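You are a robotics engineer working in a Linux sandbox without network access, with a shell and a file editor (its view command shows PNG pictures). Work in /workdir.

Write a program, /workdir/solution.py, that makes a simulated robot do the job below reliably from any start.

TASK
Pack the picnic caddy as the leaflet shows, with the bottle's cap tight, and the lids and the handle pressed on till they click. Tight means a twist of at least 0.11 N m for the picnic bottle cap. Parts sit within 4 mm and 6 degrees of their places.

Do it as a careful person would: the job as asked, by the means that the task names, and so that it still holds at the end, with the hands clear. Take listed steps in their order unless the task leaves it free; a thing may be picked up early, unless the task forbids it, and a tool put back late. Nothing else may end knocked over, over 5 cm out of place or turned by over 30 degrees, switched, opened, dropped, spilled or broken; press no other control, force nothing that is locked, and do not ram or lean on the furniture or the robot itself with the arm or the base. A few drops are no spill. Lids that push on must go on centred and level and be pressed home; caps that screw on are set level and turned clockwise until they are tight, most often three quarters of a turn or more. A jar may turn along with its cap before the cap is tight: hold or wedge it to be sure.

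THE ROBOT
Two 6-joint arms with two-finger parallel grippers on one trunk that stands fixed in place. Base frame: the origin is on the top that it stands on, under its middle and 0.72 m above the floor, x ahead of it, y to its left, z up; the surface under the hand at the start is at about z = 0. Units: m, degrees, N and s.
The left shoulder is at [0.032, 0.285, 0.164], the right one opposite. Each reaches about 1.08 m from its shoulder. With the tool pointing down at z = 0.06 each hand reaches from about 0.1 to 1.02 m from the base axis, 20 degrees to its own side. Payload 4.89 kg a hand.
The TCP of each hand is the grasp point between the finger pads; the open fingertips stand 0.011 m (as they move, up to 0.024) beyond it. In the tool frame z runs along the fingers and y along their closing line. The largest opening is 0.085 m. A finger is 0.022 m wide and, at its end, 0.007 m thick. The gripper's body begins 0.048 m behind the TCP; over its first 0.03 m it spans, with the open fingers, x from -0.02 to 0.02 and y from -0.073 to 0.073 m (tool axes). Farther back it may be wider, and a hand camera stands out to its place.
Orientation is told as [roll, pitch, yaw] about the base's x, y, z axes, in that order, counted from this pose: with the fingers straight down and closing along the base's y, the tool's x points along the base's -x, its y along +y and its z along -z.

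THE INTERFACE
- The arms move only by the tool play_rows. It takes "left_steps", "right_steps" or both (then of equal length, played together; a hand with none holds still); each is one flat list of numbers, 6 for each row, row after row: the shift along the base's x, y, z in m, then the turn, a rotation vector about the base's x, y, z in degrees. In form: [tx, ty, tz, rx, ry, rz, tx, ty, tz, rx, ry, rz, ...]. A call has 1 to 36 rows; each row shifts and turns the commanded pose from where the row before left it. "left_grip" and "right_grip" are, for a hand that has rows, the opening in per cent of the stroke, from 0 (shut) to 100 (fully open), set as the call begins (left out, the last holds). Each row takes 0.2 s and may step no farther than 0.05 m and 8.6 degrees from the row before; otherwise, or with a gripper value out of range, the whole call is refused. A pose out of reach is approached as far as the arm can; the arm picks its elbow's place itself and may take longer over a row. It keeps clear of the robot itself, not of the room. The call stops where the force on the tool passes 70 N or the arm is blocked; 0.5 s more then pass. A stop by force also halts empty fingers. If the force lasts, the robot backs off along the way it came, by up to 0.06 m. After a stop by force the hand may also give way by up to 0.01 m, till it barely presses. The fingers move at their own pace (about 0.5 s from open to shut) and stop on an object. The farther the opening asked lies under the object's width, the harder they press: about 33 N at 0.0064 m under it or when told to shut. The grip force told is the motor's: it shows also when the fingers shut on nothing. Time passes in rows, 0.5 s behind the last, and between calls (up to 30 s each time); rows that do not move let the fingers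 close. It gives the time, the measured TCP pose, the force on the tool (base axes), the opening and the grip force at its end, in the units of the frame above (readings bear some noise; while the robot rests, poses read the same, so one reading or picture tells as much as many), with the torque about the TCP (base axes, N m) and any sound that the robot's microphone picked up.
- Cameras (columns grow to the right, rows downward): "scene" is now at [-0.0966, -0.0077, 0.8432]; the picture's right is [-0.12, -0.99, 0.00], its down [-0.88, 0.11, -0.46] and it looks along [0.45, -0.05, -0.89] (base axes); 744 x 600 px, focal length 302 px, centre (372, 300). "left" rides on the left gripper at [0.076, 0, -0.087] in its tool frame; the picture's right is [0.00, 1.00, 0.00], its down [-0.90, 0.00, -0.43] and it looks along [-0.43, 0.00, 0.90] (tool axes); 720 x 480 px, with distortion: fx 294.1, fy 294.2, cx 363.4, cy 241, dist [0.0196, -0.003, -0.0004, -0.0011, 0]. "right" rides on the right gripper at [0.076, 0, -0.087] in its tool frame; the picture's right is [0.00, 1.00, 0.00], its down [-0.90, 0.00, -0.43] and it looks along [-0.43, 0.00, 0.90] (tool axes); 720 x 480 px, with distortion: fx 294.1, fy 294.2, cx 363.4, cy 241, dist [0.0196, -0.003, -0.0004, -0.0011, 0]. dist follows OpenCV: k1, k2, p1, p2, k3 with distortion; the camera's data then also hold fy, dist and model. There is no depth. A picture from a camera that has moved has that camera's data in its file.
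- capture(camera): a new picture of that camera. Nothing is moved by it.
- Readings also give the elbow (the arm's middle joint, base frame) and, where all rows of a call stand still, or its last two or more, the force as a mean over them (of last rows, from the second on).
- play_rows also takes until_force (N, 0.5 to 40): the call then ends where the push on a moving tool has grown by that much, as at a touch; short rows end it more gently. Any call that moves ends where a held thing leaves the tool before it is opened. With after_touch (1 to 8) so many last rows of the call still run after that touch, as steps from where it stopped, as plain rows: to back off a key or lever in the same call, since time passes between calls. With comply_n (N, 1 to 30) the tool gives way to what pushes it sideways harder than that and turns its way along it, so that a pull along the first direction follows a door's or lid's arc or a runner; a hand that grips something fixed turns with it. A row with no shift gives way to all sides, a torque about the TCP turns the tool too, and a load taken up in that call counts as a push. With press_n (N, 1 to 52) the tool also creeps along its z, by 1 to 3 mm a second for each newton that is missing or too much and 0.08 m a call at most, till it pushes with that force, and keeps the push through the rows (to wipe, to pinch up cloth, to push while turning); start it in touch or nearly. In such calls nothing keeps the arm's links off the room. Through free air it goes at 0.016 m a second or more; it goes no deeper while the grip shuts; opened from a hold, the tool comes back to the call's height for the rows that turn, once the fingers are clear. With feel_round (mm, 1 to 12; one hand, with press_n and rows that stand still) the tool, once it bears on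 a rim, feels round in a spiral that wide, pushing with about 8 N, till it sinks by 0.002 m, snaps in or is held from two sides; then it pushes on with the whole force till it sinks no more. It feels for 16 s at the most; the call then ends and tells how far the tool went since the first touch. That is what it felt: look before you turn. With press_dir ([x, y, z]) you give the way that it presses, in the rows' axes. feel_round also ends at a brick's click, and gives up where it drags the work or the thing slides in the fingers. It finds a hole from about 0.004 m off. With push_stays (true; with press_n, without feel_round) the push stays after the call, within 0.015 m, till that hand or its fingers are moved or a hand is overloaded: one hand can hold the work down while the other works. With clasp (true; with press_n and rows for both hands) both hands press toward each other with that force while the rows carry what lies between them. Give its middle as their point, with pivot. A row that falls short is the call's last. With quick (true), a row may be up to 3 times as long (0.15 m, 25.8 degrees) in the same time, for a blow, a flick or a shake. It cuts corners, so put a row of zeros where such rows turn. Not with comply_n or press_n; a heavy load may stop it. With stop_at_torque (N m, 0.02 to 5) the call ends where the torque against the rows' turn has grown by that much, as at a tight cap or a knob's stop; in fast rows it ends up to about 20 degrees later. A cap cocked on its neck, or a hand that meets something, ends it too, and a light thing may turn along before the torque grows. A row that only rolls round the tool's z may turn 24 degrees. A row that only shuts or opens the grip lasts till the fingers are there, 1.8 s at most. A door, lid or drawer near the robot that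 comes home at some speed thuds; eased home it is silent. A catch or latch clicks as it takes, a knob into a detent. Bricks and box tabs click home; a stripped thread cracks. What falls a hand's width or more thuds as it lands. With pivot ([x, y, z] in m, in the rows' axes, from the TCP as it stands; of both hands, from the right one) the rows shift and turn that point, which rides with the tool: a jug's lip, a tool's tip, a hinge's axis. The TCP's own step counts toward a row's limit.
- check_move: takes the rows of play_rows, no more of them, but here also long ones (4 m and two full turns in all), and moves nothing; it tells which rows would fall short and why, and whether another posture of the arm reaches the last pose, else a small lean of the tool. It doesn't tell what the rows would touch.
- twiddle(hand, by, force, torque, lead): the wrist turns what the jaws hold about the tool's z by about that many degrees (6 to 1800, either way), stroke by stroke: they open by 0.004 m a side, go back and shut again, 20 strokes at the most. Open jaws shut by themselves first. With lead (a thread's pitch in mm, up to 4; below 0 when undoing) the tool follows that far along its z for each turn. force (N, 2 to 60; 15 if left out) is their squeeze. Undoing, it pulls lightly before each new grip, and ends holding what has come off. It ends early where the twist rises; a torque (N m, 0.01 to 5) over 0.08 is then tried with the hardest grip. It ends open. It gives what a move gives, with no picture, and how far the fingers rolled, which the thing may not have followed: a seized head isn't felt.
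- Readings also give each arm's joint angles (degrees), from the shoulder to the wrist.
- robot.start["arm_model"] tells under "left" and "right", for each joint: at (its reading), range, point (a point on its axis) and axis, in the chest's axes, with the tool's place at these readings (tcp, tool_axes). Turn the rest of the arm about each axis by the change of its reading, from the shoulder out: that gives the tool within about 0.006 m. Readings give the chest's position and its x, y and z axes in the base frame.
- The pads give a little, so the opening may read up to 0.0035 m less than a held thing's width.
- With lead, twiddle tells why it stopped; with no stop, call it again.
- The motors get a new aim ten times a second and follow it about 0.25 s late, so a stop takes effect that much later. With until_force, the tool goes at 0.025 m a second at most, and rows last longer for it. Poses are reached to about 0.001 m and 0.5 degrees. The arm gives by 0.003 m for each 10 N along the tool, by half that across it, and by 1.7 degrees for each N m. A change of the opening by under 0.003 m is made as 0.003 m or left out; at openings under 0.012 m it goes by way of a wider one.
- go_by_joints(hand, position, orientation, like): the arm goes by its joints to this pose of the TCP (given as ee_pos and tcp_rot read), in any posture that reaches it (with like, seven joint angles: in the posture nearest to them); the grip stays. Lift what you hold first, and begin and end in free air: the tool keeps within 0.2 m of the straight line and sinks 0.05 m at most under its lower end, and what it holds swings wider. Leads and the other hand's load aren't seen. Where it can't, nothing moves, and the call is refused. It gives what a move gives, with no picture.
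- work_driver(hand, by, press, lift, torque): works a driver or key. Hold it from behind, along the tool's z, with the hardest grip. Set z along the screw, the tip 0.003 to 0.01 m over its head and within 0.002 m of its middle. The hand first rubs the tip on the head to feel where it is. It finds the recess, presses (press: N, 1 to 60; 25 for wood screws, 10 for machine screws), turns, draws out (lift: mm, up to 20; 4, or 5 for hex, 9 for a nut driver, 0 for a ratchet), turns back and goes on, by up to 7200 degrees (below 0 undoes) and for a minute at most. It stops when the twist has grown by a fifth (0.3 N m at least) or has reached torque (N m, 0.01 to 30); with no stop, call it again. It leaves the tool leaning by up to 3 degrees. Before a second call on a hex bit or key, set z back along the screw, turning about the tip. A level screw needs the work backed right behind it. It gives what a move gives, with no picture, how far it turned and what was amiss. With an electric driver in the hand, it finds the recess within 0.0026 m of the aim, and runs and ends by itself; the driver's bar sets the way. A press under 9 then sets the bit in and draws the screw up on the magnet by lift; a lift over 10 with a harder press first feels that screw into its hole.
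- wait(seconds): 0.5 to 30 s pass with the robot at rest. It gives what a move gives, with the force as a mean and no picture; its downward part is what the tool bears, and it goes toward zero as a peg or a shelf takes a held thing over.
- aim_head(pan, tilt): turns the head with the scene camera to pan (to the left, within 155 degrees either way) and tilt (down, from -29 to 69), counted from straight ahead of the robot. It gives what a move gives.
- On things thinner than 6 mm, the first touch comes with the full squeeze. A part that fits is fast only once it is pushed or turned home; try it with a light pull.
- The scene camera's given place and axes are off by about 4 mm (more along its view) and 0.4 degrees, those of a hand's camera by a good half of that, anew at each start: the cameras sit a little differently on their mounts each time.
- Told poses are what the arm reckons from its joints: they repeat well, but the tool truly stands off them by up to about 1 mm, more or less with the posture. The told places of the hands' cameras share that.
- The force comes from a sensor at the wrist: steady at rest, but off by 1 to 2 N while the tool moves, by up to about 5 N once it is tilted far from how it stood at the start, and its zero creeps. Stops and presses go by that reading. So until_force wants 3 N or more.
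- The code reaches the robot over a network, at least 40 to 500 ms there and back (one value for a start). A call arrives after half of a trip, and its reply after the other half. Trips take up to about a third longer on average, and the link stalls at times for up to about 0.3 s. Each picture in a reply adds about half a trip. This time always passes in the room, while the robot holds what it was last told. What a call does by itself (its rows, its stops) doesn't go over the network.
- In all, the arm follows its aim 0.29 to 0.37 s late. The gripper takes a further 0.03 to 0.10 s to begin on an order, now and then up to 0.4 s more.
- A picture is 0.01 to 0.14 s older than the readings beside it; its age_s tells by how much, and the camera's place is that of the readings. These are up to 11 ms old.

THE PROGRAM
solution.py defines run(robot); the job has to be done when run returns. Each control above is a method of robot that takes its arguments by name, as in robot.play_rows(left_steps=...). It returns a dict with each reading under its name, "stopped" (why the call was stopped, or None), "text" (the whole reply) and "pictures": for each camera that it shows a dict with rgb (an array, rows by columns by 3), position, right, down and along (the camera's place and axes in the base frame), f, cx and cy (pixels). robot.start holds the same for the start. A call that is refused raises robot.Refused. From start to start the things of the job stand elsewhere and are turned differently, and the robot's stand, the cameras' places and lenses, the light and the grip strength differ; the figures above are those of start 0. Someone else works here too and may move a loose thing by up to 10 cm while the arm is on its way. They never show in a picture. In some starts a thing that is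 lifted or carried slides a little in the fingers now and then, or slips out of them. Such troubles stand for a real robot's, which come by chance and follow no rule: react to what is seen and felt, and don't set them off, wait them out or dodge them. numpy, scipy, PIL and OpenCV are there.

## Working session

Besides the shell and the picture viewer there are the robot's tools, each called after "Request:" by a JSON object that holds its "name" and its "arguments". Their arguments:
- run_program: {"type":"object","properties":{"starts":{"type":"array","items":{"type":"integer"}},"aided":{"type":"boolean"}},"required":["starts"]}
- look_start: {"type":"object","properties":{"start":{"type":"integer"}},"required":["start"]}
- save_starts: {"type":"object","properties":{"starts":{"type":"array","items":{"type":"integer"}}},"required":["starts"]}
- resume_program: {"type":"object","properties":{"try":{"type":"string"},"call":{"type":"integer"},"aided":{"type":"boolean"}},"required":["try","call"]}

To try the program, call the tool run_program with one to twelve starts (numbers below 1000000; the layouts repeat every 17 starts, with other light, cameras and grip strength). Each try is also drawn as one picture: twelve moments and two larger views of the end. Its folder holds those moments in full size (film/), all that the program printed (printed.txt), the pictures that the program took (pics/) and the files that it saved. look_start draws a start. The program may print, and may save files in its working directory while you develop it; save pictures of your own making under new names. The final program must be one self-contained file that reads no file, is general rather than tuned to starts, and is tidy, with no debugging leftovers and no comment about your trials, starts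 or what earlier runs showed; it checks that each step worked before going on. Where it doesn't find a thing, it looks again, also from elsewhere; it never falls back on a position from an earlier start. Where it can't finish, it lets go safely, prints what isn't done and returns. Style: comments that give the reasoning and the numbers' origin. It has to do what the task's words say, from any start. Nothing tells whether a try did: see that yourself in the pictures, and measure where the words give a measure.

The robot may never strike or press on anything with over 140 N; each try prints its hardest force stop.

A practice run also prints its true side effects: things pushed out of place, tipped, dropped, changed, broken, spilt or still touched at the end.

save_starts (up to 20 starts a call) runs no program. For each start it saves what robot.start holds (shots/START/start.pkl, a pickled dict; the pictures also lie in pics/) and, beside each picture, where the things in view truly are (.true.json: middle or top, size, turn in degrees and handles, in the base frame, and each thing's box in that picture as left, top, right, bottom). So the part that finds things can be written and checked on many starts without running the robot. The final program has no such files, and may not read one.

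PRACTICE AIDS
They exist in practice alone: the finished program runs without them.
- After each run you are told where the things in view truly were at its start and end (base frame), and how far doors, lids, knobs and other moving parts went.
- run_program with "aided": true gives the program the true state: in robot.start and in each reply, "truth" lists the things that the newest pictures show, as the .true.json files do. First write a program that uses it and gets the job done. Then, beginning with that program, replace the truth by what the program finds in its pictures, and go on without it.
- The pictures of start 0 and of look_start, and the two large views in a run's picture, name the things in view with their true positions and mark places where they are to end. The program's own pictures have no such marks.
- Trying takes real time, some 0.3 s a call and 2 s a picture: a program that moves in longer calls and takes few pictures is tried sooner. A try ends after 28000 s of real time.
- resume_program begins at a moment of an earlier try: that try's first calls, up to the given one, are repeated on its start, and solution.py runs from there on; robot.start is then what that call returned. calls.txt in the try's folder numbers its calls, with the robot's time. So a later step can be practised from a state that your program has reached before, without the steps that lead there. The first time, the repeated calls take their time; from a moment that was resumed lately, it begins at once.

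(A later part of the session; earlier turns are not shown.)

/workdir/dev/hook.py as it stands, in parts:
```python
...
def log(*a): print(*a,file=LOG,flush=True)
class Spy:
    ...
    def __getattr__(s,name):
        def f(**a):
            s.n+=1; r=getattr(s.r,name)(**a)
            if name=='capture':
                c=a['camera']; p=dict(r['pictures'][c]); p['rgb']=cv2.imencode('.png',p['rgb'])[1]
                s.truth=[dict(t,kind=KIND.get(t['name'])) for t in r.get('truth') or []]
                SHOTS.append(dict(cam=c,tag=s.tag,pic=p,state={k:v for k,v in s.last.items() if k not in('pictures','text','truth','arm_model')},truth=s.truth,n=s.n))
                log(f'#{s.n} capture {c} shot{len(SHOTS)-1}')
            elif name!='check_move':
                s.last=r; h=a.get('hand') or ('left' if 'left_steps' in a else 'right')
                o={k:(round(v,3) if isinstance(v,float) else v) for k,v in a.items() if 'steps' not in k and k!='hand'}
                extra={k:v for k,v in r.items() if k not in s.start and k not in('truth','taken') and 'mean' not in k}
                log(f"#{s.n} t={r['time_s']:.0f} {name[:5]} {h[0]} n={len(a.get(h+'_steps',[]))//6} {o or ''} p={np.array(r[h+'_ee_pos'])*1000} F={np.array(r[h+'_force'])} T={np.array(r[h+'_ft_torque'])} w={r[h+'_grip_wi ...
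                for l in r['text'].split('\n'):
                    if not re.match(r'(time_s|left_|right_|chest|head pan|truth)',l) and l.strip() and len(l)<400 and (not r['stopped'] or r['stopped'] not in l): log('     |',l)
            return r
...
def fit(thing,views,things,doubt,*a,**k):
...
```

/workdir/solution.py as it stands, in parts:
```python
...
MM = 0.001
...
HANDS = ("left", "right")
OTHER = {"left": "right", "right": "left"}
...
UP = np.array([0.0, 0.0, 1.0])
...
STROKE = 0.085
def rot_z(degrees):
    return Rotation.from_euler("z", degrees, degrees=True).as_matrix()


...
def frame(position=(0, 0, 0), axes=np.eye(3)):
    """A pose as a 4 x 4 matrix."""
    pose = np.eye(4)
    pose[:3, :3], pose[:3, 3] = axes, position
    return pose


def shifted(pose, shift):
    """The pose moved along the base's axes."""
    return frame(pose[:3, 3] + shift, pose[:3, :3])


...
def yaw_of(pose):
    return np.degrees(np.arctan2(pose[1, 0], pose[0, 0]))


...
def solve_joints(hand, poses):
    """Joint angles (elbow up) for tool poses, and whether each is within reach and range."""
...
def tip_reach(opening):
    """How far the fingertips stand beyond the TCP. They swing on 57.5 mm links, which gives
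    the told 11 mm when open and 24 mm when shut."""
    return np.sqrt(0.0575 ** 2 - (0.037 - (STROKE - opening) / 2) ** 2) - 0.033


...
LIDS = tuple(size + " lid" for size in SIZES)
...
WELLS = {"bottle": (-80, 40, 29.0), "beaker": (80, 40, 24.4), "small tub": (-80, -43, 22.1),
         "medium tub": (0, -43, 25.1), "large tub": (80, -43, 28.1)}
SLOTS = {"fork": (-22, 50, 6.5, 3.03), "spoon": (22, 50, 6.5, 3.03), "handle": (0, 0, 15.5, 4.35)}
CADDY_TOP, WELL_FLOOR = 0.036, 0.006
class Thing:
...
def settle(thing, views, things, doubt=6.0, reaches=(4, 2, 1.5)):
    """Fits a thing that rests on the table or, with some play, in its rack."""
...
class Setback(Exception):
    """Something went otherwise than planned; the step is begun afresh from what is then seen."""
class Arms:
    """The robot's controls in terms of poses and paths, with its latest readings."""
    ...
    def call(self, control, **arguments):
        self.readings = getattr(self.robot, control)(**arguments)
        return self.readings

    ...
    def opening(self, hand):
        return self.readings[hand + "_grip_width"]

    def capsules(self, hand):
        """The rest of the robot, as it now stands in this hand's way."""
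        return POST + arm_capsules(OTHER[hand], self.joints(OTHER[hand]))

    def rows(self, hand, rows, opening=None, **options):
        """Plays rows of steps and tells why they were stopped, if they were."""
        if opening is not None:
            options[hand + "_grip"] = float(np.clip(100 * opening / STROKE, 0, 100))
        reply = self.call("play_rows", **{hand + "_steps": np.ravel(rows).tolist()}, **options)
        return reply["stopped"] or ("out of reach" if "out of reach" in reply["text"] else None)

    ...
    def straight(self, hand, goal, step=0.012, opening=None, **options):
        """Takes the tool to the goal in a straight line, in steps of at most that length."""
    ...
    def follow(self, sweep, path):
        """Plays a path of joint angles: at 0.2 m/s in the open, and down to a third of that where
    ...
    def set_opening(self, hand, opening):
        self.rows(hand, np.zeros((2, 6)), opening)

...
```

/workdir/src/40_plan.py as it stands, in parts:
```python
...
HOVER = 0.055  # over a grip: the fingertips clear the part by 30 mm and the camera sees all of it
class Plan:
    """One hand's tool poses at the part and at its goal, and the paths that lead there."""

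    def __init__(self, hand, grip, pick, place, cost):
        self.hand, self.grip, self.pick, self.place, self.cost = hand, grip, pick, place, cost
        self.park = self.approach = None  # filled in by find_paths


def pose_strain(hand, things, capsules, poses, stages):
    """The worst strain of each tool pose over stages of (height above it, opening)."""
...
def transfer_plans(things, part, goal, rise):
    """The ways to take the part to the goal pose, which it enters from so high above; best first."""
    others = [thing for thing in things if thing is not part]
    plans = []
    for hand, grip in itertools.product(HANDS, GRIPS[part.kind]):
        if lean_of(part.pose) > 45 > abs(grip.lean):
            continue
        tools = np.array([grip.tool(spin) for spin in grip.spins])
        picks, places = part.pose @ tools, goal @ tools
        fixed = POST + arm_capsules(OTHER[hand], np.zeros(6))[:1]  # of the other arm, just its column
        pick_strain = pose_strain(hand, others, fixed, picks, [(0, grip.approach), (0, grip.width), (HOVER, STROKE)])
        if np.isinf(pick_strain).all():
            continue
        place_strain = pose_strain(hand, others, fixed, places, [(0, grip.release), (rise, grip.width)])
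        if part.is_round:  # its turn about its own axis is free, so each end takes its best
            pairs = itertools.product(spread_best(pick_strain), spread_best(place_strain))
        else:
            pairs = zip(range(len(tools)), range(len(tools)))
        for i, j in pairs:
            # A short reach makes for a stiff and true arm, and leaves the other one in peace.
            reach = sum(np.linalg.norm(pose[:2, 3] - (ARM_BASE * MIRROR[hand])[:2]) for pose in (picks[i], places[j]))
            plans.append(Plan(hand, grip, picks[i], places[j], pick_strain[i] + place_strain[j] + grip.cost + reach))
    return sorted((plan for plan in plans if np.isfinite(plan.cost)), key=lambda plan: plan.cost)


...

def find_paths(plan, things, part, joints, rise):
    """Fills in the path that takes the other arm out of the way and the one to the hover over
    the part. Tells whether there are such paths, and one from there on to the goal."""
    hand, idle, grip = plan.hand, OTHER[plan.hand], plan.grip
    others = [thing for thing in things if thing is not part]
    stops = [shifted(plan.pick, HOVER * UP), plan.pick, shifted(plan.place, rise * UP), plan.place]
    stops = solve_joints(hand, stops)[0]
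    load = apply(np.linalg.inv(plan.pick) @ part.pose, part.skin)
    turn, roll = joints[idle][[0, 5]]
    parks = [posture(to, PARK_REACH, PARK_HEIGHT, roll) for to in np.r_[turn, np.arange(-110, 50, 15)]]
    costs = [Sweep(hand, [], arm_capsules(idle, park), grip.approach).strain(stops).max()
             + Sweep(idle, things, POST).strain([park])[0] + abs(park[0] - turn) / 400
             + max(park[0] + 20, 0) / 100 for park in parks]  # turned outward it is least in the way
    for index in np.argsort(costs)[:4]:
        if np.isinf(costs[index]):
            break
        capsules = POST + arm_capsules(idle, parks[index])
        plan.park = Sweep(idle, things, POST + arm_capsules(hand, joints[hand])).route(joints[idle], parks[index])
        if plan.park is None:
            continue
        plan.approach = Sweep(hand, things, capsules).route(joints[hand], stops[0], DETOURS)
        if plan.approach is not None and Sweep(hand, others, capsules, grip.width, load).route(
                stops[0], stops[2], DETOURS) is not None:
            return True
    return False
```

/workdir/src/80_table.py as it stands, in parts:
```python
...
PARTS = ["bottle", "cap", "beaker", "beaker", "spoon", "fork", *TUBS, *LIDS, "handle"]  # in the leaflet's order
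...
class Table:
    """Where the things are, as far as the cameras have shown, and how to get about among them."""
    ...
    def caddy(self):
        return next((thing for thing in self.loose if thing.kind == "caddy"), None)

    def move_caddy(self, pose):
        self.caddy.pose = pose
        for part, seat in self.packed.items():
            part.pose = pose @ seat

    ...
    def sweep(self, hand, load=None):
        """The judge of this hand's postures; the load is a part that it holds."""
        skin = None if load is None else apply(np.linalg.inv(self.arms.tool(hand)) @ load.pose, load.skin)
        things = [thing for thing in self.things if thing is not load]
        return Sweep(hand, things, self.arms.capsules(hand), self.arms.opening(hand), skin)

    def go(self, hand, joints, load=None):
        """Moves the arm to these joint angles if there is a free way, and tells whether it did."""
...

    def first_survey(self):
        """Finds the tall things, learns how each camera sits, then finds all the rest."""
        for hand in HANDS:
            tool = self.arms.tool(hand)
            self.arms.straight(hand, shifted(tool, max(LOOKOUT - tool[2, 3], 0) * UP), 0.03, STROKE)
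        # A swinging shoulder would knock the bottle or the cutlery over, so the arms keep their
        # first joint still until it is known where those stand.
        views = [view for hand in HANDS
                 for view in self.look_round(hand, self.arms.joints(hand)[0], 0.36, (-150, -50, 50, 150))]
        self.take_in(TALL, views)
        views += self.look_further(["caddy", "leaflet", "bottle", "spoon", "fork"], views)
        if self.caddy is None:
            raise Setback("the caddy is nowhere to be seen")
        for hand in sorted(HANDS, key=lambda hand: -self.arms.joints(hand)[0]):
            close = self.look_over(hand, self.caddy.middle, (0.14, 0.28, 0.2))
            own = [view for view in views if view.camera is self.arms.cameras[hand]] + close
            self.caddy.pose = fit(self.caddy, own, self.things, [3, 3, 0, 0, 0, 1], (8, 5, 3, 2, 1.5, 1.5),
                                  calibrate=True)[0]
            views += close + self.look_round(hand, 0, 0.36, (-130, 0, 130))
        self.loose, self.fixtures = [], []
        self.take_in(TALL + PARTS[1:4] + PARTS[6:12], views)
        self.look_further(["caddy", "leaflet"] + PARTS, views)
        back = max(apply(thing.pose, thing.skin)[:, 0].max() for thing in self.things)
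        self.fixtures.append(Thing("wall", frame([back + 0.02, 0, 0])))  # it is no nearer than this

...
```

```bash
cd /workdir && python - <<'E'
import re
p='src/40_plan.py'; s=open(p).read()
s=s.replace('''    def __init__(self, hand, grip, pick, place, cost):
        self.hand, self.grip, self.pick, self.place, self.cost = hand, grip, pick, place, cost
''','''    def __init__(self, part, hand, grip, pick, place, cost):
        self.part, self.hand, self.grip, self.pick, self.place, self.cost = part, hand, grip, pick, place, cost
''')
s=s.replace('''            plans.append(Plan(hand, grip, picks[i], places[j], pick_strain[i] + place_strain[j] + grip.cost + reach))
''','''            cost = pick_strain[i] + place_strain[j] + grip.cost + reach
            plans.append(Plan(part, hand, grip, picks[i], places[j], cost))
''')
s=s.replace('def find_paths(plan, things, part, joints, rise):','def find_paths(plan, things, joints, rise):')
s=s.replace('''    hand, idle, grip = plan.hand, OTHER[plan.hand], plan.grip
''','''    part, hand, idle, grip = plan.part, plan.hand, OTHER[plan.hand], plan.grip
''')
open(p,'w').write(s)
E
cat > src/85_handle.py <<'E'


# ======================================================================================
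# Taking a part and setting it down
# ======================================================================================
class Seat:
    """Where a part belongs: its pose in the frame of its host, and how deep it goes in or on."""

    GAP = 0.012  # a part is aimed from so far over the mouth

    def __init__(self, host, local, depth):
        self.host, self.local, self.depth, self.rise = host, local, depth, depth + self.GAP

    @property
    def pose(self):
        return self.host.pose @ self.local


class Hold:
    """A part in a hand."""

    def __init__(self, table, hand, part, grip):
        self.table, self.arms, self.hand, self.part, self.grip = table, table.arms, hand, part, grip
        self.within = np.linalg.inv(self.arms.tool(hand)) @ part.pose
        self.width = self.arms.opening(hand)

    def track(self):
        """Lets the part's model follow the tool; the fingers tell whether it is still there."""
        self.part.pose = self.arms.tool(self.hand) @ self.within
        if self.arms.opening(self.hand) < self.width - 0.003:
            raise Setback(f"the {self.part.kind} has slipped out of the fingers")

    def inspect(self, view):
        """Measures how the part sits in the fingers: it can slide along the pads and turn about
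        their closing line, but hardly in any other way."""
        tool = self.arms.tool(self.hand)
        pads = tool @ frame((tip_reach(self.width) - 0.008) * UP)
        doubt = [2.5, 0.7, 0.7, 0.7, 1.5, 0.0 if self.part.is_round else 0.7]
        self.part.pose, share, _ = fit(self.part, [view], self.table.things, doubt, (8, 4, 2, 1.5), pads)
        self.within = np.linalg.inv(tool) @ self.part.pose

    def tool_for(self, pose):
        """The tool's pose that puts the part at this one; a round part keeps its turn."""
        if self.part.is_round:
            pose = frame(pose[:3, 3], rot_z(yaw_of(self.part.pose)))
        return pose @ np.linalg.inv(self.within)

    def carry(self, seat):
        """Carries the part to over its seat, with the wrist turned to where there is most room."""
        spins = np.arange(0, 360, 10) if self.part.is_round else [0]
        tools = np.array([seat.pose @ frame(axes=rot_z(spin)) @ np.linalg.inv(self.within) for spin in spins])
        others = [thing for thing in self.table.things if thing is not self.part]
        strain = pose_strain(self.hand, others, self.arms.capsules(self.hand), tools,
                             [(0, self.grip.release), (seat.rise, self.grip.width)])
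        joints = solve_joints(self.hand, [shifted(tool, seat.rise * UP) for tool in tools])[0]
        costs = strain + abs(joints - self.arms.joints(self.hand)).max(1) / 900
        if self.part.is_round:
            costs += 0.1 * sum(np.roll(np.minimum(strain, 4), step) for step in (-2, -1, 1, 2))
        if not any(self.table.go(self.hand, joints[i], self.part) for i in np.argsort(costs)[:5] if np.isfinite(costs[i])):
            raise Setback(f"there is no way to carry the {self.part.kind} to its place")
        self.track()

    def aim(self, seat):
        """Brings the part square over its seat. Both are measured in the same picture, so that
        what the camera and the arm are off by drops out."""
        for _ in range(5):
            view = self.arms.look(self.hand)
            self.inspect(view)
            self.table.see_caddy(view, seat.host)
            before = self.part.pose
            self.arms.straight(self.hand, self.tool_for(shifted(seat.pose, seat.rise * UP)), 0.004)
            self.track()
            if np.linalg.norm((self.part.pose - before)[:2, 3]) < 0.001:
                return
        raise Setback(f"the {self.part.kind} does not come to rest over its place")

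    def short_of(self, seat):
        self.track()
        return self.part.pose[2, 3] - seat.pose[2, 3]

    def lower(self, seat):
        self.arms.straight(self.hand, self.tool_for(shifted(seat.pose, -0.006 * UP)), 0.002, until_force=4)
        log('   short', self.short_of(seat) * 1000)

    def let_go(self):
        self.track()
        self.arms.set_opening(self.hand, self.grip.release)
        self.arms.straight(self.hand, shifted(self.arms.tool(self.hand), HOVER * UP), 0.012)


def take(table, parts, seat):
    """Takes whichever of the parts is easiest to bring to the seat, and gives the hold on it."""
    arms = table.arms
    plans = sorted((plan for part in parts for plan in transfer_plans(table.things, part, seat.pose, seat.rise)),
                   key=lambda plan: plan.cost)
    joints = {hand: arms.joints(hand) for hand in HANDS}
    plan = next((plan for plan in plans[:20] if find_paths(plan, table.things, joints, seat.rise)), None)
    if plan is None:
        raise Setback(f"there is no way to take the {parts[0].kind}")
    part, hand, grip = plan.part, plan.hand, plan.grip
    log('   plan', hand, 'lean', grip.lean, 'cost', round(plan.cost, 2))
    arms.follow(table.sweep(OTHER[hand]), plan.park)
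    arms.set_opening(hand, STROKE)
    arms.follow(table.sweep(hand), plan.approach)
    tool_on_part = np.linalg.inv(part.pose) @ plan.pick
    # Two looks in a row have to agree, since someone may be moving the part just then.
    for look in range(5):
        before = part.middle
        table.see_again(arms.look(hand), part)
        if look and np.linalg.norm(part.middle - before) < 0.0015:
            break
        arms.straight(hand, shifted(part.pose @ tool_on_part, (HOVER - 0.015) * UP), 0.008)
    else:
        raise Setback(f"the {part.kind} does not keep still")
    if arms.straight(hand, part.pose @ tool_on_part, 0.005, grip.approach, until_force=6):
        raise Setback(f"the fingers met something on their way to the {part.kind}")
    arms.set_opening(hand, max(grip.width - 0.008, 0))
    if not -0.0045 < arms.opening(hand) - grip.width < 0.002:
        raise Setback(f"the fingers did not close on the {part.kind}")
    hold = Hold(table, hand, part, grip)
    hold.inspect(arms.look(hand))
    arms.straight(hand, shifted(arms.tool(hand), HOVER * UP), 0.008)
    hold.track()
    return hold
E
python - <<'E'
p='/workdir/src/80_table.py'; s=open(p).read()
s=s.replace('''    def first_survey(self):''','''    def see_again(self, view, part):
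        """Corrects a loose part's pose from a close view."""
        part.pose, share, count = settle(part, [view], self.things, reaches=(10, 6, 3, 2, 1.5))
        if share < 0.3:
            raise Setback(f"the {part.kind} is not where it was")

    def see_caddy(self, view, host):
        """Corrects the caddy's pose from a close view, and that of the host, a part that is in it."""
        pose, share, count = fit(self.caddy, [view], self.things, [3, 3, 0.5, 0, 0, 1.5], (8, 5, 3, 2, 1.5))
        if share < 0.3:
            raise Setback("the caddy is not where it was")
        self.move_caddy(pose)
        if host is not self.caddy:
            host.pose = fit(host, [view], self.things, [1, 1, 0.3, 0.5, 0.5, 0])[0]
            self.packed[host] = np.linalg.inv(pose) @ host.pose

    def first_survey(self):''')
open(p,'w').write(s)
p='/workdir/dev/hook.py'; s=open(p).read()
s=s.replace("and 'mean' not in k}","and 'mean' not in k and 'joints allow' not in k}")
s=s.replace("if not re.match(r'(time_s|left_|right_|chest|head pan|truth)',l)","if not re.match(r'(time_s|left_|right_|chest|head pan|truth|\\w+ joints allow)',l)")
s=s.replace("s.n=0;","s.n=RESUME['n'] if RESUME else 0;")
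s+='''
def dump_state(table,k):
    T=table.things
    pickle.dump(dict(loose=[(t.kind,t.pose) for t in table.loose],packed=[(t.kind,t.pose,s) for t,s in table.packed.items()],fixtures=[(t.kind,t.pose) for t in table.fixtures],
      seats={h:c.seat for h,c in table.arms.cameras.items()},greys={h:c.greys for h,c in table.arms.cameras.items()},n=SPY.n,k=k),open(f'state{k}.pkl','wb'))
    log(f'== step {k} call {SPY.n}')
def load_state(table):
    R=RESUME
    if 'things' in R: R=dict(R,loose=[t for t in R['things'] if t[0] not in('rack','wall')],fixtures=[t for t in R['things'] if t[0] in('rack','wall')],packed=[],k=0)
    table.loose=[Thing(*t) for t in R['loose']]; table.fixtures=[Thing(*t) for t in R['fixtures']]; table.packed={Thing(k,p):s for k,p,s in R['packed']}
    for h,c in table.arms.cameras.items(): c.seat=R['seats'][h]; c.greys=R['greys'][h]
    return R['k']
'''
open(p,'w').write(s)
E
cat > build.py <<'E'
import glob,sys,pickle,base64
s=''.join(open(f).read() for f in sorted(glob.glob('/workdir/src/*.py')))
a=sys.argv[1:]; st=[f for f in a if f.endswith('.pkl')]
if a:
    if st:
        b=open(st[0],'rb').read(); print('call',pickle.loads(b)['n']); s+=f'\nimport pickle,base64\nRESUME=pickle.loads(base64.b64decode({base64.b64encode(b)!r}))\n'
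    else: s+='\nRESUME=None\n'
for f in a:
    if f not in st: s+='\n\n'+open('/workdir/dev/'+f).read()
open('/workdir/solution.py','w').write(s); compile(s,'solution.py','exec'); print(len(s.split('\n')),'lines')
E
cat > dev/exp2.py <<'E'
def seat_for(table,kind):
    packed={p.kind:p for p in table.packed}
    if kind=='cap': return Seat(packed['bottle'],frame(0.150*UP),0.016)
    if kind in LIDS:
        tub=packed[kind.replace('lid','tub')]; return Seat(tub,frame((tub.height-0.010)*UP),0.010)
    if kind in packed: return Seat(packed[kind],frame(0.038*UP),0.030)
    x,y=(WELLS.get(kind) or SLOTS[kind])[:2]
    return Seat(table.caddy,frame([x*MM,y*MM,WELL_FLOOR]),CADDY_TOP-WELL_FLOOR)
def run(robot):
    arms=Arms(robot); table=Table(arms); k0=0
    if RESUME: k0=load_state(table)
    else: table.first_survey()
    for k,kind in enumerate(PARTS):
        if k<k0: continue
        dump_state(table,k); log('==',kind); SPY.tag=kind
        seat=seat_for(table,kind)
        hold=take(table,[p for p in table.loose if p.kind==kind],seat); h=hold.hand
        hold.carry(seat); hold.aim(seat); hold.lower(seat)
        if kind=='cap':
            arms.call('twiddle',hand=h,by=500.,force=15.,torque=0.16,lead=3.)
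            arms.look(h); hold.width=0
        if kind in LIDS or kind=='handle':
            for f in (10,20,30,40):
                arms.rows(h,np.zeros((6,6)),press_n=f,press_dir=[0,0,-1]); log('   short',hold.short_of(seat)*1000)
        hold.let_go()
        part=hold.part; table.loose.remove(part); part.pose=seat.pose; table.packed[part]=np.linalg.inv(table.caddy.pose)@part.pose
        v=arms.look(h); table.see_caddy(v,table.caddy); fit(part,[v],table.things,[2,2,2,1,1,0 if part.is_round else 2])
    dump_state(table,13)
E
python build.py exp2.py hook.py runs/009_start15/state.pkl
```

```text
call 42
1416 lines
```

Request:
{"name": "resume_program", "arguments": {"try": "009_start15", "call": 42, "aided": true}}

```text
start 15: the program crashed; ended at 276 s after 79 calls; force stops 0; side effects: picnic beaker is still touched; picture: runs/010_start15/film.png
truly, at the start (base frame, m): picnic caddy middle [0.289, -0.136, 0.018], turned 130.0 degrees; small picnic tub middle [0.539, 0.343, 0.025], turned -175.0 degrees; medium picnic tub middle [0.401, 0.171, 0.03], turned 78.0 degrees; large picnic tub middle [0.328, 0.285, 0.035], turned 73.0 degrees; picnic bottle middle [0.506, -0.055, 0.083], turned 129.0 degrees; picnic beaker middle [0.509, -0.165, 0.034], turned -69.0 degrees; picnic beaker middle [0.42, 0.071, 0.034], turned -176.0 degrees; picnic fork middle [0.282, -0.406, 0.074], turned -90.0 degrees; picnic spoon middle [0.278, -0.354, 0.073], turned -90.0 degrees; small tub lid middle [0.243, 0.208, 0.007], turned 174.0 degrees; medium tub lid middle [0.177, 0.095, 0.007], turned -136.0 degrees; large tub lid middle [0.234, 0.442, 0.007], turned 142.0 degrees; picnic bottle cap middle [0.35, -0.497, 0.011], turned -112.0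 degrees; caddy handle middle [0.42, -0.4, 0.108], turned -90.0 degrees; leaflet middle [0.685, 0.234, 0.133], turned -89.0 degrees; picnic gift box middle [0.71, -0.55, 0.105], turned -86.0 degrees
truly, at the end (base frame, m): picnic caddy middle [0.287, -0.134, 0.018], turned 129.0 degrees; small picnic tub middle [0.539, 0.343, 0.025], turned -175.0 degrees; medium picnic tub middle [0.401, 0.171, 0.03], turned 78.0 degrees; large picnic tub middle [0.328, 0.285, 0.035], turned 73.0 degrees; picnic bottle middle [0.307, -0.219, 0.089], turned -63.0 degrees; picnic beaker middle [0.205, -0.097, 0.04], turned -20.0 degrees; picnic beaker middle [0.206, -0.096, 0.121], turned 153.0 degrees; picnic fork middle [0.282, -0.406, 0.074], turned -90.0 degrees; small tub lid middle [0.243, 0.208, 0.007], turned 174.0 degrees; medium tub lid middle [0.177, 0.095, 0.007], turned -136.0 degrees; large tub lid middle [0.234, 0.442, 0.007], turned 142.0 degrees; caddy handle middle [0.42, -0.4, 0.108], turned -90.0 degrees
calls 121 shots 27 sim 276s real 181s
Traceback (most recent call last):
  File "solution.py", line 1401, in run
    try: _run(SPY)
         ~~~~^^^^^
  File "solution.py", line 1349, in run
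    hold.carry(seat); hold.aim(seat); hold.lower(seat)
                      ~~~~~~~~^^^^^^
  File "solution.py", line 1277, in aim
    raise Setback(f"the {self.part.kind} does not come to rest over its place")
<run_path>.Setback: the beaker does not come to rest over its place
```

```bash
cd /workdir && cat runs/010_start15/log.txt | cut -c1-230 | sed 's/  */ /g'
```

```text
== step 0 call 42
== bottle
 plan right lean 0 cost 0.89
#43 t=115 play_ l n=13 p=[292.8 363.2 699.6] F=[ 0. 0.2 -0.5] T=[-0.03 -0.05 -0.03] w=85.1/0 
#44 t=116 play_ r n=2 {'right_grip': 100.0} p=[ 420.7 -286.5 369.8] F=[-0.1 0.1 -0.1] T=[-0.03 -0.03 0.01] w=85.1/0 
#45 t=124 play_ r n=36 p=[504.9 -63.1 231.2] F=[ 0.2 -0.1 0.1] T=[ 0. 0.02 -0.01] w=85.1/0 
#46 t=125 play_ r n=3 p=[506. -55.6 225.8] F=[-0.3 0. 0.1] T=[-0.01 -0.06 0. ] w=85.1/0 
#47 capture right shot0
 fit bottle d=[-0.14 -0.48 0. ] r=[0. 0. 0.] share=0.62 n=128 err=[-0.8 -1.4 0. ]
#48 t=127 play_ r n=3 p=[505.1 -56.6 210.7] F=[0. 0.1 0.4] T=[-0.02 -0.02 -0.01] w=85.1/0 
#49 capture right shot1
 fit bottle d=[-0.18 0.05 0. ] r=[0. 0. 0.] share=0.60 n=128 err=[-1. -1.4 0. ]
#50 t=130 play_ r n=9 {'until_force': 6, 'right_grip': 63.529} p=[505.1 -56.5 171.1] F=[-0.2 0.2 0.7] T=[-0.03 -0.04 -0.01] w=54.1/0 
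#51 t=131 play_ r n=2 {'right_grip': 28.235} p=[505. -56.6 171.4] F=[-0.3 0.1 0.2] T=[-0.03 -0.06 -0.01] w=32.0/32 
#52 capture right shot2
 fit bottle d=[ 0.74 -0.04 0.42] r=[-0.1 -0.44 0. ] share=0.69 n=86 err=[-0.8 -0.7 -0.4]
#53 t=134 play_ r n=8 p=[504.7 -56.9 226. ] F=[-0.4 -0.1 -1.1] T=[-0.01 -0.06 0. ] w=32.0/33 
#54 t=137 play_ r n=12 p=[ 309.7 -224.8 219.9] F=[-0.2 -0.1 -0.6] T=[ 0. -0.02 -0.01] w=32.0/32 
#55 capture right shot3
 fit bottle d=[-0.01 -0.08 0.16] r=[0.02 0.19 0. ] share=0.51 n=86 err=[-0.4 -1.4 -1.1]
 fit caddy d=[-0.1 -0.24 0.01] r=[ 0. 0. -0.02] share=0.97 n=154 err=[-0.8 -0. 0. ]
#56 t=138 play_ r n=2 p=[ 309.7 -224.8 219.9] F=[-0.2 -0.1 -0.3] T=[ 0.01 -0.02 -0.01] w=32.0/32 
#57 t=144 play_ r n=25 {'until_force': 4} p=[ 310.2 -224.4 177.3] F=[0. 0.3 1. ] T=[-0.04 -0.08 0. ] w=32.0/32 stopped in row 24 (right hand): the force on the tool changed by as much as was asked; the commanded pose now lies 
 short -0.6770312601818993
#58 t=145 play_ r n=2 {'right_grip': 51.765} p=[ 309.1 -224.3 177.2] F=[-0.3 -0.1 0.5] T=[ 0.01 -0.05 -0.01] w=43.9/0 
#59 t=147 play_ r n=6 p=[ 309.5 -224.5 232.2] F=[-0.3 0.1 -0.2] T=[-0.04 -0.05 -0.01] w=43.9/0 
#60 capture right shot4
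 fit caddy d=[ 0.15 0.2 -0.12] r=[0. 0. 0.] share=0.96 n=159 err=[-1.1 -0.1 -0.1]
 fit bottle d=[-0.03 0.67 -3.28] r=[-0.44 -0.37 0. ] share=0.65 n=112 err=[-0.5 -1.4 -3.4]
== step 1 call 60
== cap
 plan right lean 0 cost 1.66
#61 t=150 play_ r n=2 {'right_grip': 100.0} p=[ 309.5 -224.5 232.1] F=[-0.5 -0.1 -0.3] T=[ 0. -0.08 -0.01] w=85.1/0 
#62 t=155 play_ r n=24 p=[ 348.1 -496.3 82.5] F=[-0.3 -0.1 0.5] T=[-0.01 -0.04 0.01] w=85.1/0 
#63 capture right shot5
 fit cap d=[ 0.58 -0.3 0. ] r=[0. 0. 0.] share=0.85 n=62 err=[-1. 0. -0.5]
#64 t=157 play_ r n=3 p=[ 348.7 -497.2 68.3] F=[-0.3 0.1 0.1] T=[-0.02 -0.05 -0.01] w=85.1/0 
#65 capture right shot6
 fit cap d=[ 0.21 -0.11 0. ] r=[0. 0. 0.] share=0.86 n=62 err=[-0.8 -0.1 -0.5]
#66 t=160 play_ r n=10 {'until_force': 6, 'right_grip': 74.118} p=[ 350.1 -497.4 28.1] F=[-0.3 -0.1 0.1] T=[ 0.01 -0.05 0.01] w=63.4/0 
#67 t=162 play_ r n=2 {'right_grip': 38.824} p=[ 350.2 -497.4 28.2] F=[-0.5 0.3 0.4] T=[-0.03 -0.06 -0.01] w=40.9/32 
#68 capture right shot7
 fit cap d=[ 0.19 -0.93 0.33] r=[-0.1 0.2 -0. ] share=0.82 n=34 err=[-1. -1. -0.8]
#69 t=164 play_ r n=8 p=[ 349.8 -497.1 82.5] F=[-0.1 -0.4 -0.3] T=[ 0.04 -0.02 -0.04] w=40.9/33 
#70 t=170 play_ r n=25 p=[ 308.1 -221.9 212.5] F=[-0.4 0. 0. ] T=[-0.01 -0.07 0. ] w=40.9/32 
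#71 capture right shot8
 fit cap d=[-0.98 0.43 0.01] r=[-0.09 1.82 0. ] share=0.80 n=32 err=[-0.6 0.1 -0.5]
 fit caddy d=[-0.05 -0.3 -0. ] r=[ 0. 0. -0.] share=0.88 n=148 err=[-0.8 0.1 -0.1]
 fit bottle d=[ 0.18 -0.01 -0.01] r=[0. 0.02 0. ] share=0.32 n=57 err=[ 0.1 -0.7 -0.1]
#72 t=172 play_ r n=2 p=[ 309.3 -223.3 212.5] F=[-0.7 -0.1 0.3] T=[ 0.01 -0.1 -0.01] w=40.9/33 
#73 capture right shot9
 fit cap d=[-0.05 0.3 0.03] r=[-0.08 0.53 0. ] share=0.85 n=32 err=[ 0.2 0.2 -0.6]
 fit caddy d=[ 0.1 -0.05 0.01] r=[ 0. 0. -0.03] share=0.83 n=145 err=[-0.8 0.2 -0.1]
 fit bottle d=[ 0.09 -0.06 -0.01] r=[-0. 0. 0.] share=0.30 n=50 err=[ 0.1 -0.5 -0.1]
#74 t=173 play_ r n=2 p=[ 309.3 -223.4 212.5] F=[-0.2 -0.1 0. ] T=[ 0.02 -0.03 0. ] w=40.9/32 
#75 t=177 play_ r n=19 {'until_force': 4} p=[ 309.8 -223.2 188.4] F=[-0.6 -0.1 0.7] T=[-0.07 -0.06 -0.01] w=40.9/32 stopped in row 15 (right hand): the force on the tool changed by as much as was asked; the commanded pose now li
 short 3.95940085074023
#76 t=209 twidd r n=0 {'by': 500.0, 'force': 15.0, 'torque': 0.16, 'lead': 3.0} p=[ 309.5 -224.6 187.5] F=[-0.6 0. 0.1] T=[ 0. -0.08 -0.03] w=60.7/0 {'fingers rolled': 500.0, 'strokes': 4}
 | fingers rolled: 500.0
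 | strokes: 4
#77 capture right shot10
#78 t=211 play_ r n=2 {'right_grip': 62.353} p=[ 309.5 -224.6 187.5] F=[-0.6 -0.1 0.2] T=[ 0.01 -0.09 -0.03] w=52.8/0 
#79 t=213 play_ r n=6 p=[ 309.1 -224.6 242.1] F=[-0.4 -0.1 -0.2] T=[ 0.01 -0.07 -0.03] w=52.8/0 
#80 capture right shot11
 fit caddy d=[2.3 0.2 0.02] r=[ 0. 0. -0.69] share=0.95 n=167 err=[-0.5 -0.2 -0.1]
 fit cap d=[ 0.33 -0.81 0.19] r=[ 0.08 -0.17 0. ] share=0.96 n=62 err=[-0.2 -1.3 -1.4]
== step 2 call 80
== beaker
 plan right lean 0 cost 0.97
#81 t=216 play_ r n=2 {'right_grip': 100.0} p=[ 309.1 -224.6 242.1] F=[-0.3 0. -0.6] T=[ 0.01 -0.05 -0.03] w=84.8/0 
#82 t=220 play_ r n=15 p=[ 507.4 -165.6 121.6] F=[-0.6 0.2 0. ] T=[-0.04 -0.07 -0.01] w=84.8/0 
#83 capture right shot12
 fit beaker d=[ 0.15 -0.01 0. ] r=[0. 0. 0.] share=0.86 n=106 err=[-1.3 -0.8 0. ]
#84 t=221 play_ r n=3 p=[ 507.3 -165.5 107.3] F=[-0.3 0. 0. ] T=[-0.02 -0.05 -0.01] w=84.8/0 
#85 capture right shot13
 fit beaker d=[-0.07 -0.13 0. ] r=[0. 0. 0.] share=0.87 n=106 err=[-1.4 -0.9 0. ]
#86 t=224 play_ r n=10 {'until_force': 6, 'right_grip': 89.412} p=[ 507.3 -165.5 66.2] F=[-0.3 0.1 0.3] T=[-0.03 -0.03 -0.01] w=75.9/0 
#87 t=226 play_ r n=2 {'right_grip': 54.118} p=[ 507.3 -165.5 66.3] F=[-0.2 0.3 0.9] T=[-0.02 -0.01 -0.02] w=54.1/29 
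#88 capture right shot14
 fit beaker d=[-0.63 -0.53 0.54] r=[ 0.09 -0.16 -0. ] share=0.91 n=71 err=[-1.2 -1.2 -0.5]
#89 t=228 play_ r n=8 p=[ 507.3 -165.6 121.7] F=[-0.3 0.1 -0.1] T=[-0.02 -0.05 -0.03] w=54.1/28 
#90 t=232 play_ r n=14 p=[205. -97.3 114.8] F=[-0.6 -0.1 0. ] T=[ 0.01 -0.08 -0.01] w=54.1/29 
#91 capture right shot15
 fit beaker d=[ 0.43 -0.59 0.21] r=[-0. 0.17 0. ] share=0.74 n=70 err=[-0.8 -1.9 -1.3]
 fit caddy d=[-0.25 0.09 -0.12] r=[ 0. 0. -0.02] share=0.81 n=128 err=[-0.4 -0.4 -0.2]
#92 t=234 play_ r n=2 p=[205.9 -97.4 114.5] F=[-0.6 0.2 -0.5] T=[-0.02 -0.09 -0.01] w=54.1/28 
#93 capture right shot16
 fit beaker d=[ 0.14 0.13 -0.02] r=[ 0.08 -0.13 0. ] share=0.75 n=70 err=[-0.2 -0.8 -0.5]
 fit caddy d=[ 0.15 -0.18 -0.14] r=[0. 0. 0.02] share=0.82 n=128 err=[-0.3 -0.2 -0.4]
#94 t=235 play_ r n=2 p=[204.7 -97.2 114.7] F=[-0.5 0.2 -0.4] T=[-0.02 -0.08 -0.01] w=54.1/28 
#95 capture right shot17
 fit beaker d=[-0.31 -0.03 0.11] r=[0. 0.05 0. ] share=0.75 n=70 err=[-0.4 -1.9 -0.5]
 fit caddy d=[-0.12 0.16 0.06] r=[0. 0. 0.] share=0.84 n=127 err=[-0.4 -0.4 -0.3]
#96 t=236 play_ r n=2 p=[204.8 -97.2 114.6] F=[-0.3 0. 0.2] T=[ 0. -0.05 -0.03] w=54.1/28 
#97 t=242 play_ r n=25 {'until_force': 4} p=[205.1 -97.6 72.3] F=[-0.3 0. 0.9] T=[ 0. -0.08 -0.01] w=54.1/29 stopped in row 24 (right hand): the force on the tool changed by as much as was asked; the commanded pose now lies 
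 short -0.5630392922657095
#98 t=243 play_ r n=2 {'right_grip': 77.647} p=[205.1 -97.6 72.2] F=[-0.1 -0.2 0.4] T=[ 0.02 -0.03 -0.02] w=66.0/0 
#99 t=245 play_ r n=6 p=[205. -98.2 127.5] F=[-0.8 0.2 -0.2] T=[-0.04 -0.11 -0.01] w=66.0/0 
#100 capture right shot18
 fit caddy d=[-0.2 -0.19 0.04] r=[0. 0. 0.02] share=0.83 n=136 err=[-0.1 -0.4 -0.3]
 fit beaker d=[ 0.49 0.22 -0.66] r=[ 0.03 -0.14 0. ] share=0.83 n=98 err=[-0.3 -0.8 -0.9]
== step 3 call 100
== beaker
 plan right lean 0 cost 1.04
#101 t=247 play_ r n=2 {'right_grip': 100.0} p=[205. -98.1 127.4] F=[-0.5 0.2 -0.2] T=[-0.03 -0.07 -0.01] w=84.8/0 
#102 t=255 play_ r n=36 p=[406.9 62.5 126.2] F=[-0.4 0.1 -0.2] T=[-0.03 -0.08 -0.02] w=84.8/0 
#103 t=257 play_ r n=4 p=[419.7 70.6 121.3] F=[-1. -0.1 0.3] T=[ 0.01 -0.14 -0.02] w=84.8/0 
#104 capture right shot19
 fit beaker d=[0.17 0.44 0. ] r=[0. 0. 0.] share=0.91 n=106 err=[-1. -0. 0.]
#105 t=259 play_ r n=3 p=[418.4 70.4 107.5] F=[-0.5 0.4 0.3] T=[-0.05 -0.06 -0.02] w=84.8/0 
#106 capture right shot20
 fit beaker d=[ 0.16 -0.02 0. ] r=[0. 0. 0.] share=0.87 n=106 err=[-0.8 -0.1 0. ]
#107 t=262 play_ r n=10 {'until_force': 6, 'right_grip': 89.412} p=[419.3 72.1 67. ] F=[-0.2 -0.2 -0.2] T=[ 0.03 -0.04 0. ] w=75.9/0 
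#108 t=263 play_ r n=2 {'right_grip': 54.118} p=[419.3 72.1 67.2] F=[-0.8 -0.3 0.5] T=[ 0.03 -0.1 0. ] w=54.1/29 
#109 capture right shot21
 fit beaker d=[-0.76 -0.84 0.26] r=[-0.12 -0.26 0. ] share=0.93 n=70 err=[-1.6 -0.2 -0.3]
#110 t=266 play_ r n=8 p=[419.3 71.8 122. ] F=[-0.5 -0.1 -0.3] T=[ 0. -0.07 -0.03] w=54.1/29 
#111 t=269 play_ r n=12 p=[206.3 -98.3 153. ] F=[-0.2 0.2 0.2] T=[-0.02 -0.02 -0.02] w=54.1/28 
#112 capture right shot22
 fit beaker d=[0.1 0.23 0.37] r=[-0.07 0.02 -0. ] share=0.82 n=72 err=[-1.5 -0.5 -0.8]
 fit caddy d=[0.59 0.23 0.02] r=[ 0. 0. -0.06] share=0.95 n=115 err=[-0.7 -0.1 -0.2]
 fit beaker d=[0.83 0.13 0.02] r=[-0.02 0.23 0. ] share=0.67 n=59 err=[-1. -0.1 -0.2]
#113 t=270 play_ r n=2 p=[204.3 -97.3 153.6] F=[-0.3 0.1 -0.2] T=[-0.01 -0.04 -0.01] w=54.1/29 
#114 capture right shot23
 fit beaker d=[-0.01 -0.17 -0.17] r=[-0.03 -0.08 0. ] share=0.82 n=70 err=[-1.4 -0.3 -1.1]
 fit caddy d=[ 0.12 -0.12 0.08] r=[0. 0. 0.02] share=0.94 n=113 err=[-0.6 0.1 -0.1]
 fit beaker d=[ 0.05 -0.04 0. ] r=[0. 0.03 0. ] share=0.64 n=60 err=[-1. 0.1 -0.1]
#115 t=272 play_ r n=2 p=[204.2 -96.4 153.6] F=[-0.2 0.2 0. ] T=[-0.03 -0.05 -0.02] w=54.1/28 
#116 capture right shot24
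 fit beaker d=[ 0.39 -0.13 0.03] r=[-0.02 0.09 -0. ] share=0.83 n=69 err=[-1.1 -0.2 -1.1]
 fit caddy d=[-0.15 -0.08 0.04] r=[ 0. 0. -0.02] share=0.95 n=111 err=[-0.5 0. -0.1]
 fit beaker d=[-0.09 0.06 -0. ] r=[-0.01 -0.02 -0. ] share=0.66 n=62 err=[-0.8 -0.1 -0.1]
#117 t=273 play_ r n=2 p=[205.7 -97.2 153.6] F=[-0.5 0.2 0.2] T=[-0.03 -0.09 -0.02] w=54.1/29 
#118 capture right shot25
 fit beaker d=[-0.4 0.56 0.05] r=[ 0.02 -0.05 -0. ] share=0.83 n=72 err=[-1.3 0.4 -0.1]
 fit caddy d=[-0.08 0.19 0.02] r=[0. 0. 0.02] share=0.94 n=115 err=[-0.6 -0.2 -0.1]
 fit beaker d=[ 0.11 -0.01 0. ] r=[ 0.01 0.04 -0. ] share=0.69 n=59 err=[-1. -0.2 -0.1]
#119 t=275 play_ r n=2 p=[204.4 -97.6 153.5] F=[-0.4 0.2 -0.1] T=[-0.03 -0.07 -0.02] w=54.1/28 
#120 capture right shot26
 fit beaker d=[-0.13 -0.85 -0.08] r=[-0.03 -0.03 0. ] share=0.82 n=71 err=[-1.2 -0.2 -0.2]
 fit caddy d=[ 0.22 -0.38 0.08] r=[0. 0. 0.01] share=0.93 n=113 err=[-0.4 0.2 -0. ]
 fit beaker d=[-0. -0.07 0. ] r=[ 0. 0. -0.] share=0.65 n=60 err=[-0.8 0.2 0. ]
#121 t=276 play_ r n=2 p=[204.5 -96.5 154.1] F=[-0.5 0.3 -0.1] T=[-0.05 -0.08 -0.02] w=54.1/28 
```

View /workdir/runs/010_start15/film.png

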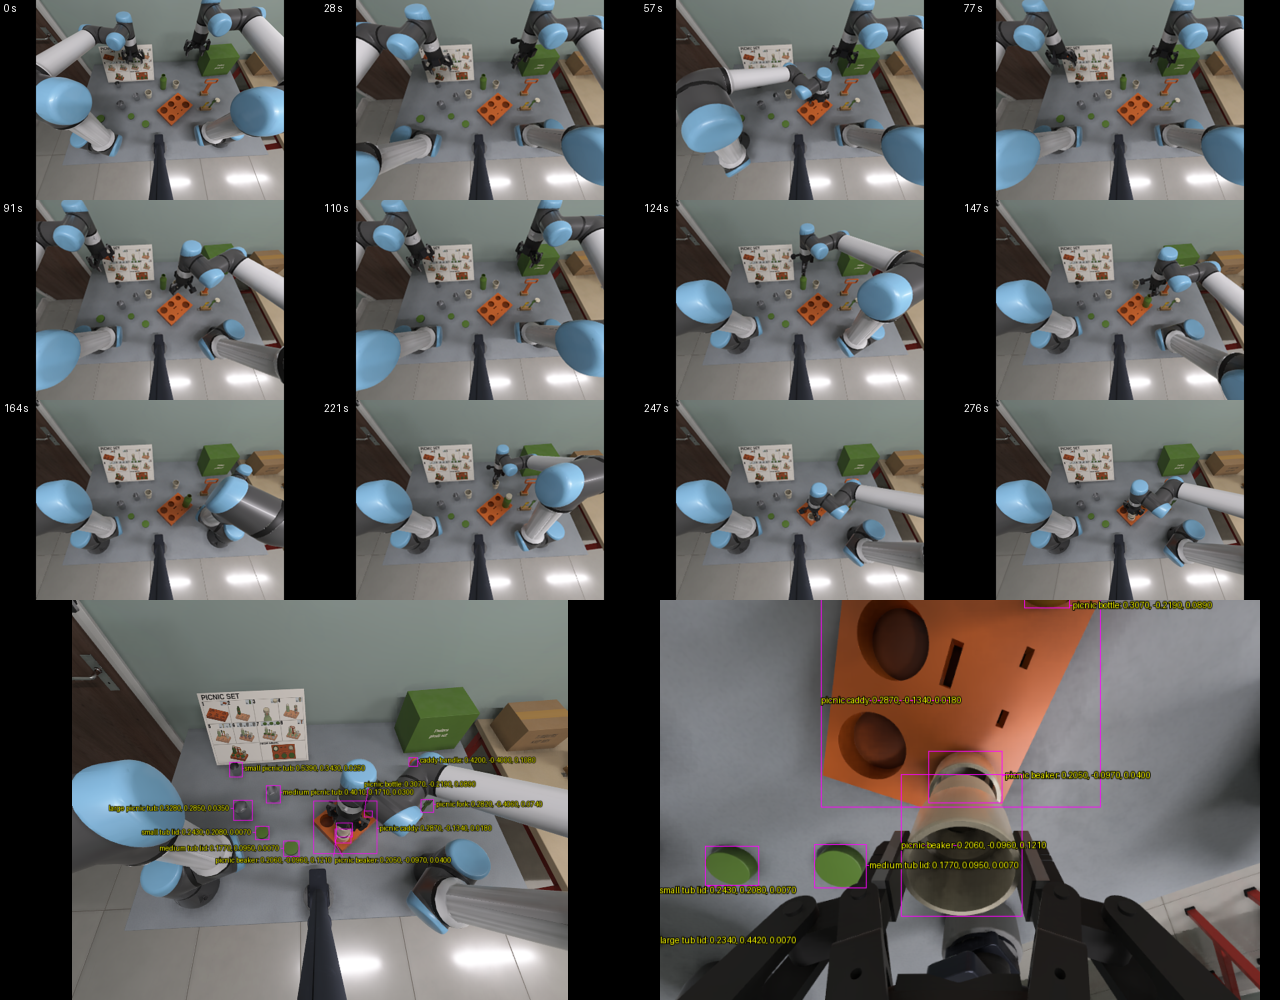

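```bash
cd /workdir && cat dev/run_servo.py; cat runs/008_start10/printed.txt | cut -c1-200 | head -70; sed -n 55,59p runs/010_start15/calls.txt | cut -c1-500
```

```text
def run(robot):
    b=Bot(robot); h='right'
    def go(rows,tag):
        p0=np.array(b.s[h+'_ee_pos']); t0=b.s['time_s']
        b.s=robot.play_rows(right_steps=[float(x) for x in np.ravel(rows)])
        print(tag,np.round((np.array(b.s[h+'_ee_pos'])-ref)*1000,1),b.s[h+'_tcp_rot'],b.s[h+'_force'],round(b.s['time_s']-t0,1))
    ref=np.array(b.s[h+'_ee_pos'])
    go([[-0.03,0.02,0,0,0,5]]*4,'move'); ref=ref+[-0.12,0.08,0]
    for i in range(3): go([[0]*6],'zero')
    for i in range(4): go([[0.0003,0,0,0,0,0]],'+.3x')
    for i in range(4): go([[-0.0003,0,0,0,0,0]],'-.3x')
    for i in range(3): go([[0,0.0003,0,0,0,0]],'+.3y')
    for i in range(3): go([[0,-0.0003,0,0,0,0]],'-.3y')
    for i in range(2): go([[0,0,0,0.2,0,0]],'+.2rx')
    for i in range(2): go([[0,0,0,-0.2,0,0]],'-.2rx')
    for k in range(2):
        go([[0,0,-0.02,0,0,0]]*3,'down fast'); go([[0,0,0.02,0,0,0]]*3,'up fast')
        go([[0,0,-0.004,0,0,0]]*5,'down slow'); go([[0,0,0.004,0,0,0]]*5,'up slow')
        go([[0.02,0,0,0,0,0]]*3,'fwd'); go([[-0.02,0,0,0,0,0]]*3,'back')
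        go([[0,0.02,0,0,0,0]]*3,'left'); go([[0,-0.02,0,0,0,0]]*3,'right')
    go([[0]*6]*10,'zero10')
move [-120.4   80.1   -0.2] [-0.3, 0.0, 20.2] [0.1, -0.3, 0.4] 1.6
zero [ 0.1 -0.1 -0.2] [-0.1, 0.1, 20.1] [0.2, -0.3, 0.6] 1.1
zero [ 0.  -0.1 -0.1] [-0.1, 0.1, 20.1] [0.3, -0.2, 0.5] 1.1
zero [ 0.  -0.1 -0.2] [-0.1, 0.1, 20.1] [0.3, -0.5, 0.6] 1.0
+.3x [ 0.  -0.1 -0.1] [-0.1, 0.1, 20.1] [0.2, -0.4, 0.7] 1.1
+.3x [ 0.  -0.1 -0.2] [-0.1, 0.1, 20.1] [0.2, -0.4, 0.7] 1.1
+.3x [ 1.1 -0.2 -0.4] [-0.1, 0.1, 20.1] [0.5, 0.0, 0.6] 1.1
+.3x [ 1.  -0.2 -0.4] [-0.1, 0.1, 20.1] [0.7, 0.1, 0.7] 1.1
-.3x [ 1.  -0.2 -0.4] [-0.1, 0.1, 20.1] [0.4, 0.2, 0.6] 1.0
-.3x [ 1.  -0.2 -0.4] [-0.1, 0.1, 20.1] [0.4, 0.1, 0.5] 1.1
-.3x [-0.2 -0.2 -0.3] [-0.1, 0.1, 20.1] [0.6, 0.0, 0.6] 1.1
-.3x [-0.2 -0.2 -0.3] [-0.1, 0.1, 20.1] [0.4, 0.1, 0.5] 1.1
+.3y [-0.2 -0.2 -0.3] [-0.1, 0.1, 20.1] [0.4, 0.1, 0.5] 1.1
+.3y [ 0.1  0.8 -0.3] [-0.1, 0.1, 20.1] [0.2, -0.5, 0.4] 1.0
+.3y [ 0.2  0.8 -0.3] [-0.1, 0.1, 20.1] [0.1, -0.3, 0.6] 1.1
-.3y [ 0.2  0.8 -0.3] [-0.1, 0.1, 20.1] [0.1, -0.4, 0.5] 1.1
-.3y [ 0.2  0.8 -0.3] [-0.1, 0.1, 20.1] [0.3, -0.6, 0.3] 1.1
-.3y [ 0.2 -0.2 -0.2] [-0.1, 0.1, 20.1] [0.6, 0.0, 0.5] 1.1
+.2rx [ 0.2 -0.3 -0.2] [0.3, -0.1, 20.1] [0.1, -0.1, 0.0] 1.1
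+.2rx [ 0.1 -0.3 -0.2] [0.3, -0.1, 20.1] [0.0, 0.0, -0.2] 1.0
-.2rx [ 0.1 -0.3 -0.2] [0.3, -0.1, 20.1] [0.1, 0.0, 0.1] 1.1
-.2rx [ 0.1 -0.2 -0.2] [-0.1, 0.1, 20.1] [0.0, -0.3, 0.2] 1.1
down fast [  0.   -0.1 -60.2] [-0.1, 0.1, 20.1] [-0.1, 0.2, 0.6] 1.5
up fast [-0.4 -0.1  0.1] [-0.1, 0.1, 20.1] [-0.2, 0.6, 0.1] 1.4
down slow [  0.2   0.1 -20. ] [-0.1, 0.1, 20.1] [-0.3, -0.1, 0.7] 1.9
up slow [ 0.1 -0.1  0. ] [-0.1, 0.1, 20.1] [-0.3, 0.2, -0.1] 1.9
fwd [60.3  0.   0.2] [-0.1, 0.2, 20.1] [-0.1, -0.1, 0.2] 1.5
back [-0.1 -0.1 -0.3] [-0.1, 0.0, 20.1] [0.2, 0.0, 0.4] 1.5
left [ 0.  60.7 -0.1] [-0.2, 0.2, 20.1] [-0.2, -0.4, 0.5] 1.5
right [-0.3  0.4 -0.1] [0.0, 0.1, 20.1] [0.0, 0.2, 0.7] 1.4
down fast [ -0.2  -0.3 -60. ] [-0.1, 0.1, 20.1] [0.2, 0.0, 0.2] 1.5
up fast [-0.6 -0.3  0.6] [-0.1, 0.1, 20.1] [0.2, 0.3, -0.3] 1.5
down slow [ -0.2  -0.1 -20.3] [-0.1, 0.1, 20.1] [-0.3, 0.1, 0.6] 1.9
up slow [-0.3 -0.5  0.2] [-0.1, 0.1, 20.1] [0.1, -0.1, 0.0] 1.9
fwd [60.3 -0.2  0.1] [-0.1, 0.2, 20.1] [-0.4, 0.0, 0.0] 1.4
back [-0.1  0.2  0. ] [-0.2, 0.0, 20.1] [0.4, 0.6, 0.1] 1.5
left [ 0.1 60.2 -0.1] [-0.2, 0.2, 20.1] [-0.1, -0.6, 0.4] 1.5
right [ 0.  -0.5 -0.3] [0.0, 0.1, 20.1] [-0.2, 0.5, 0.3] 1.5
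zero10 [ 0.  -0.2 -0.3] [-0.1, 0.1, 20.1] [-0.4, 0.8, 0.2] 2.9
55 136.9 s capture
56 138.2 s play_rows
57 143.6 s play_rows
58 145.0 s play_rows
59 146.9 s play_rows
```

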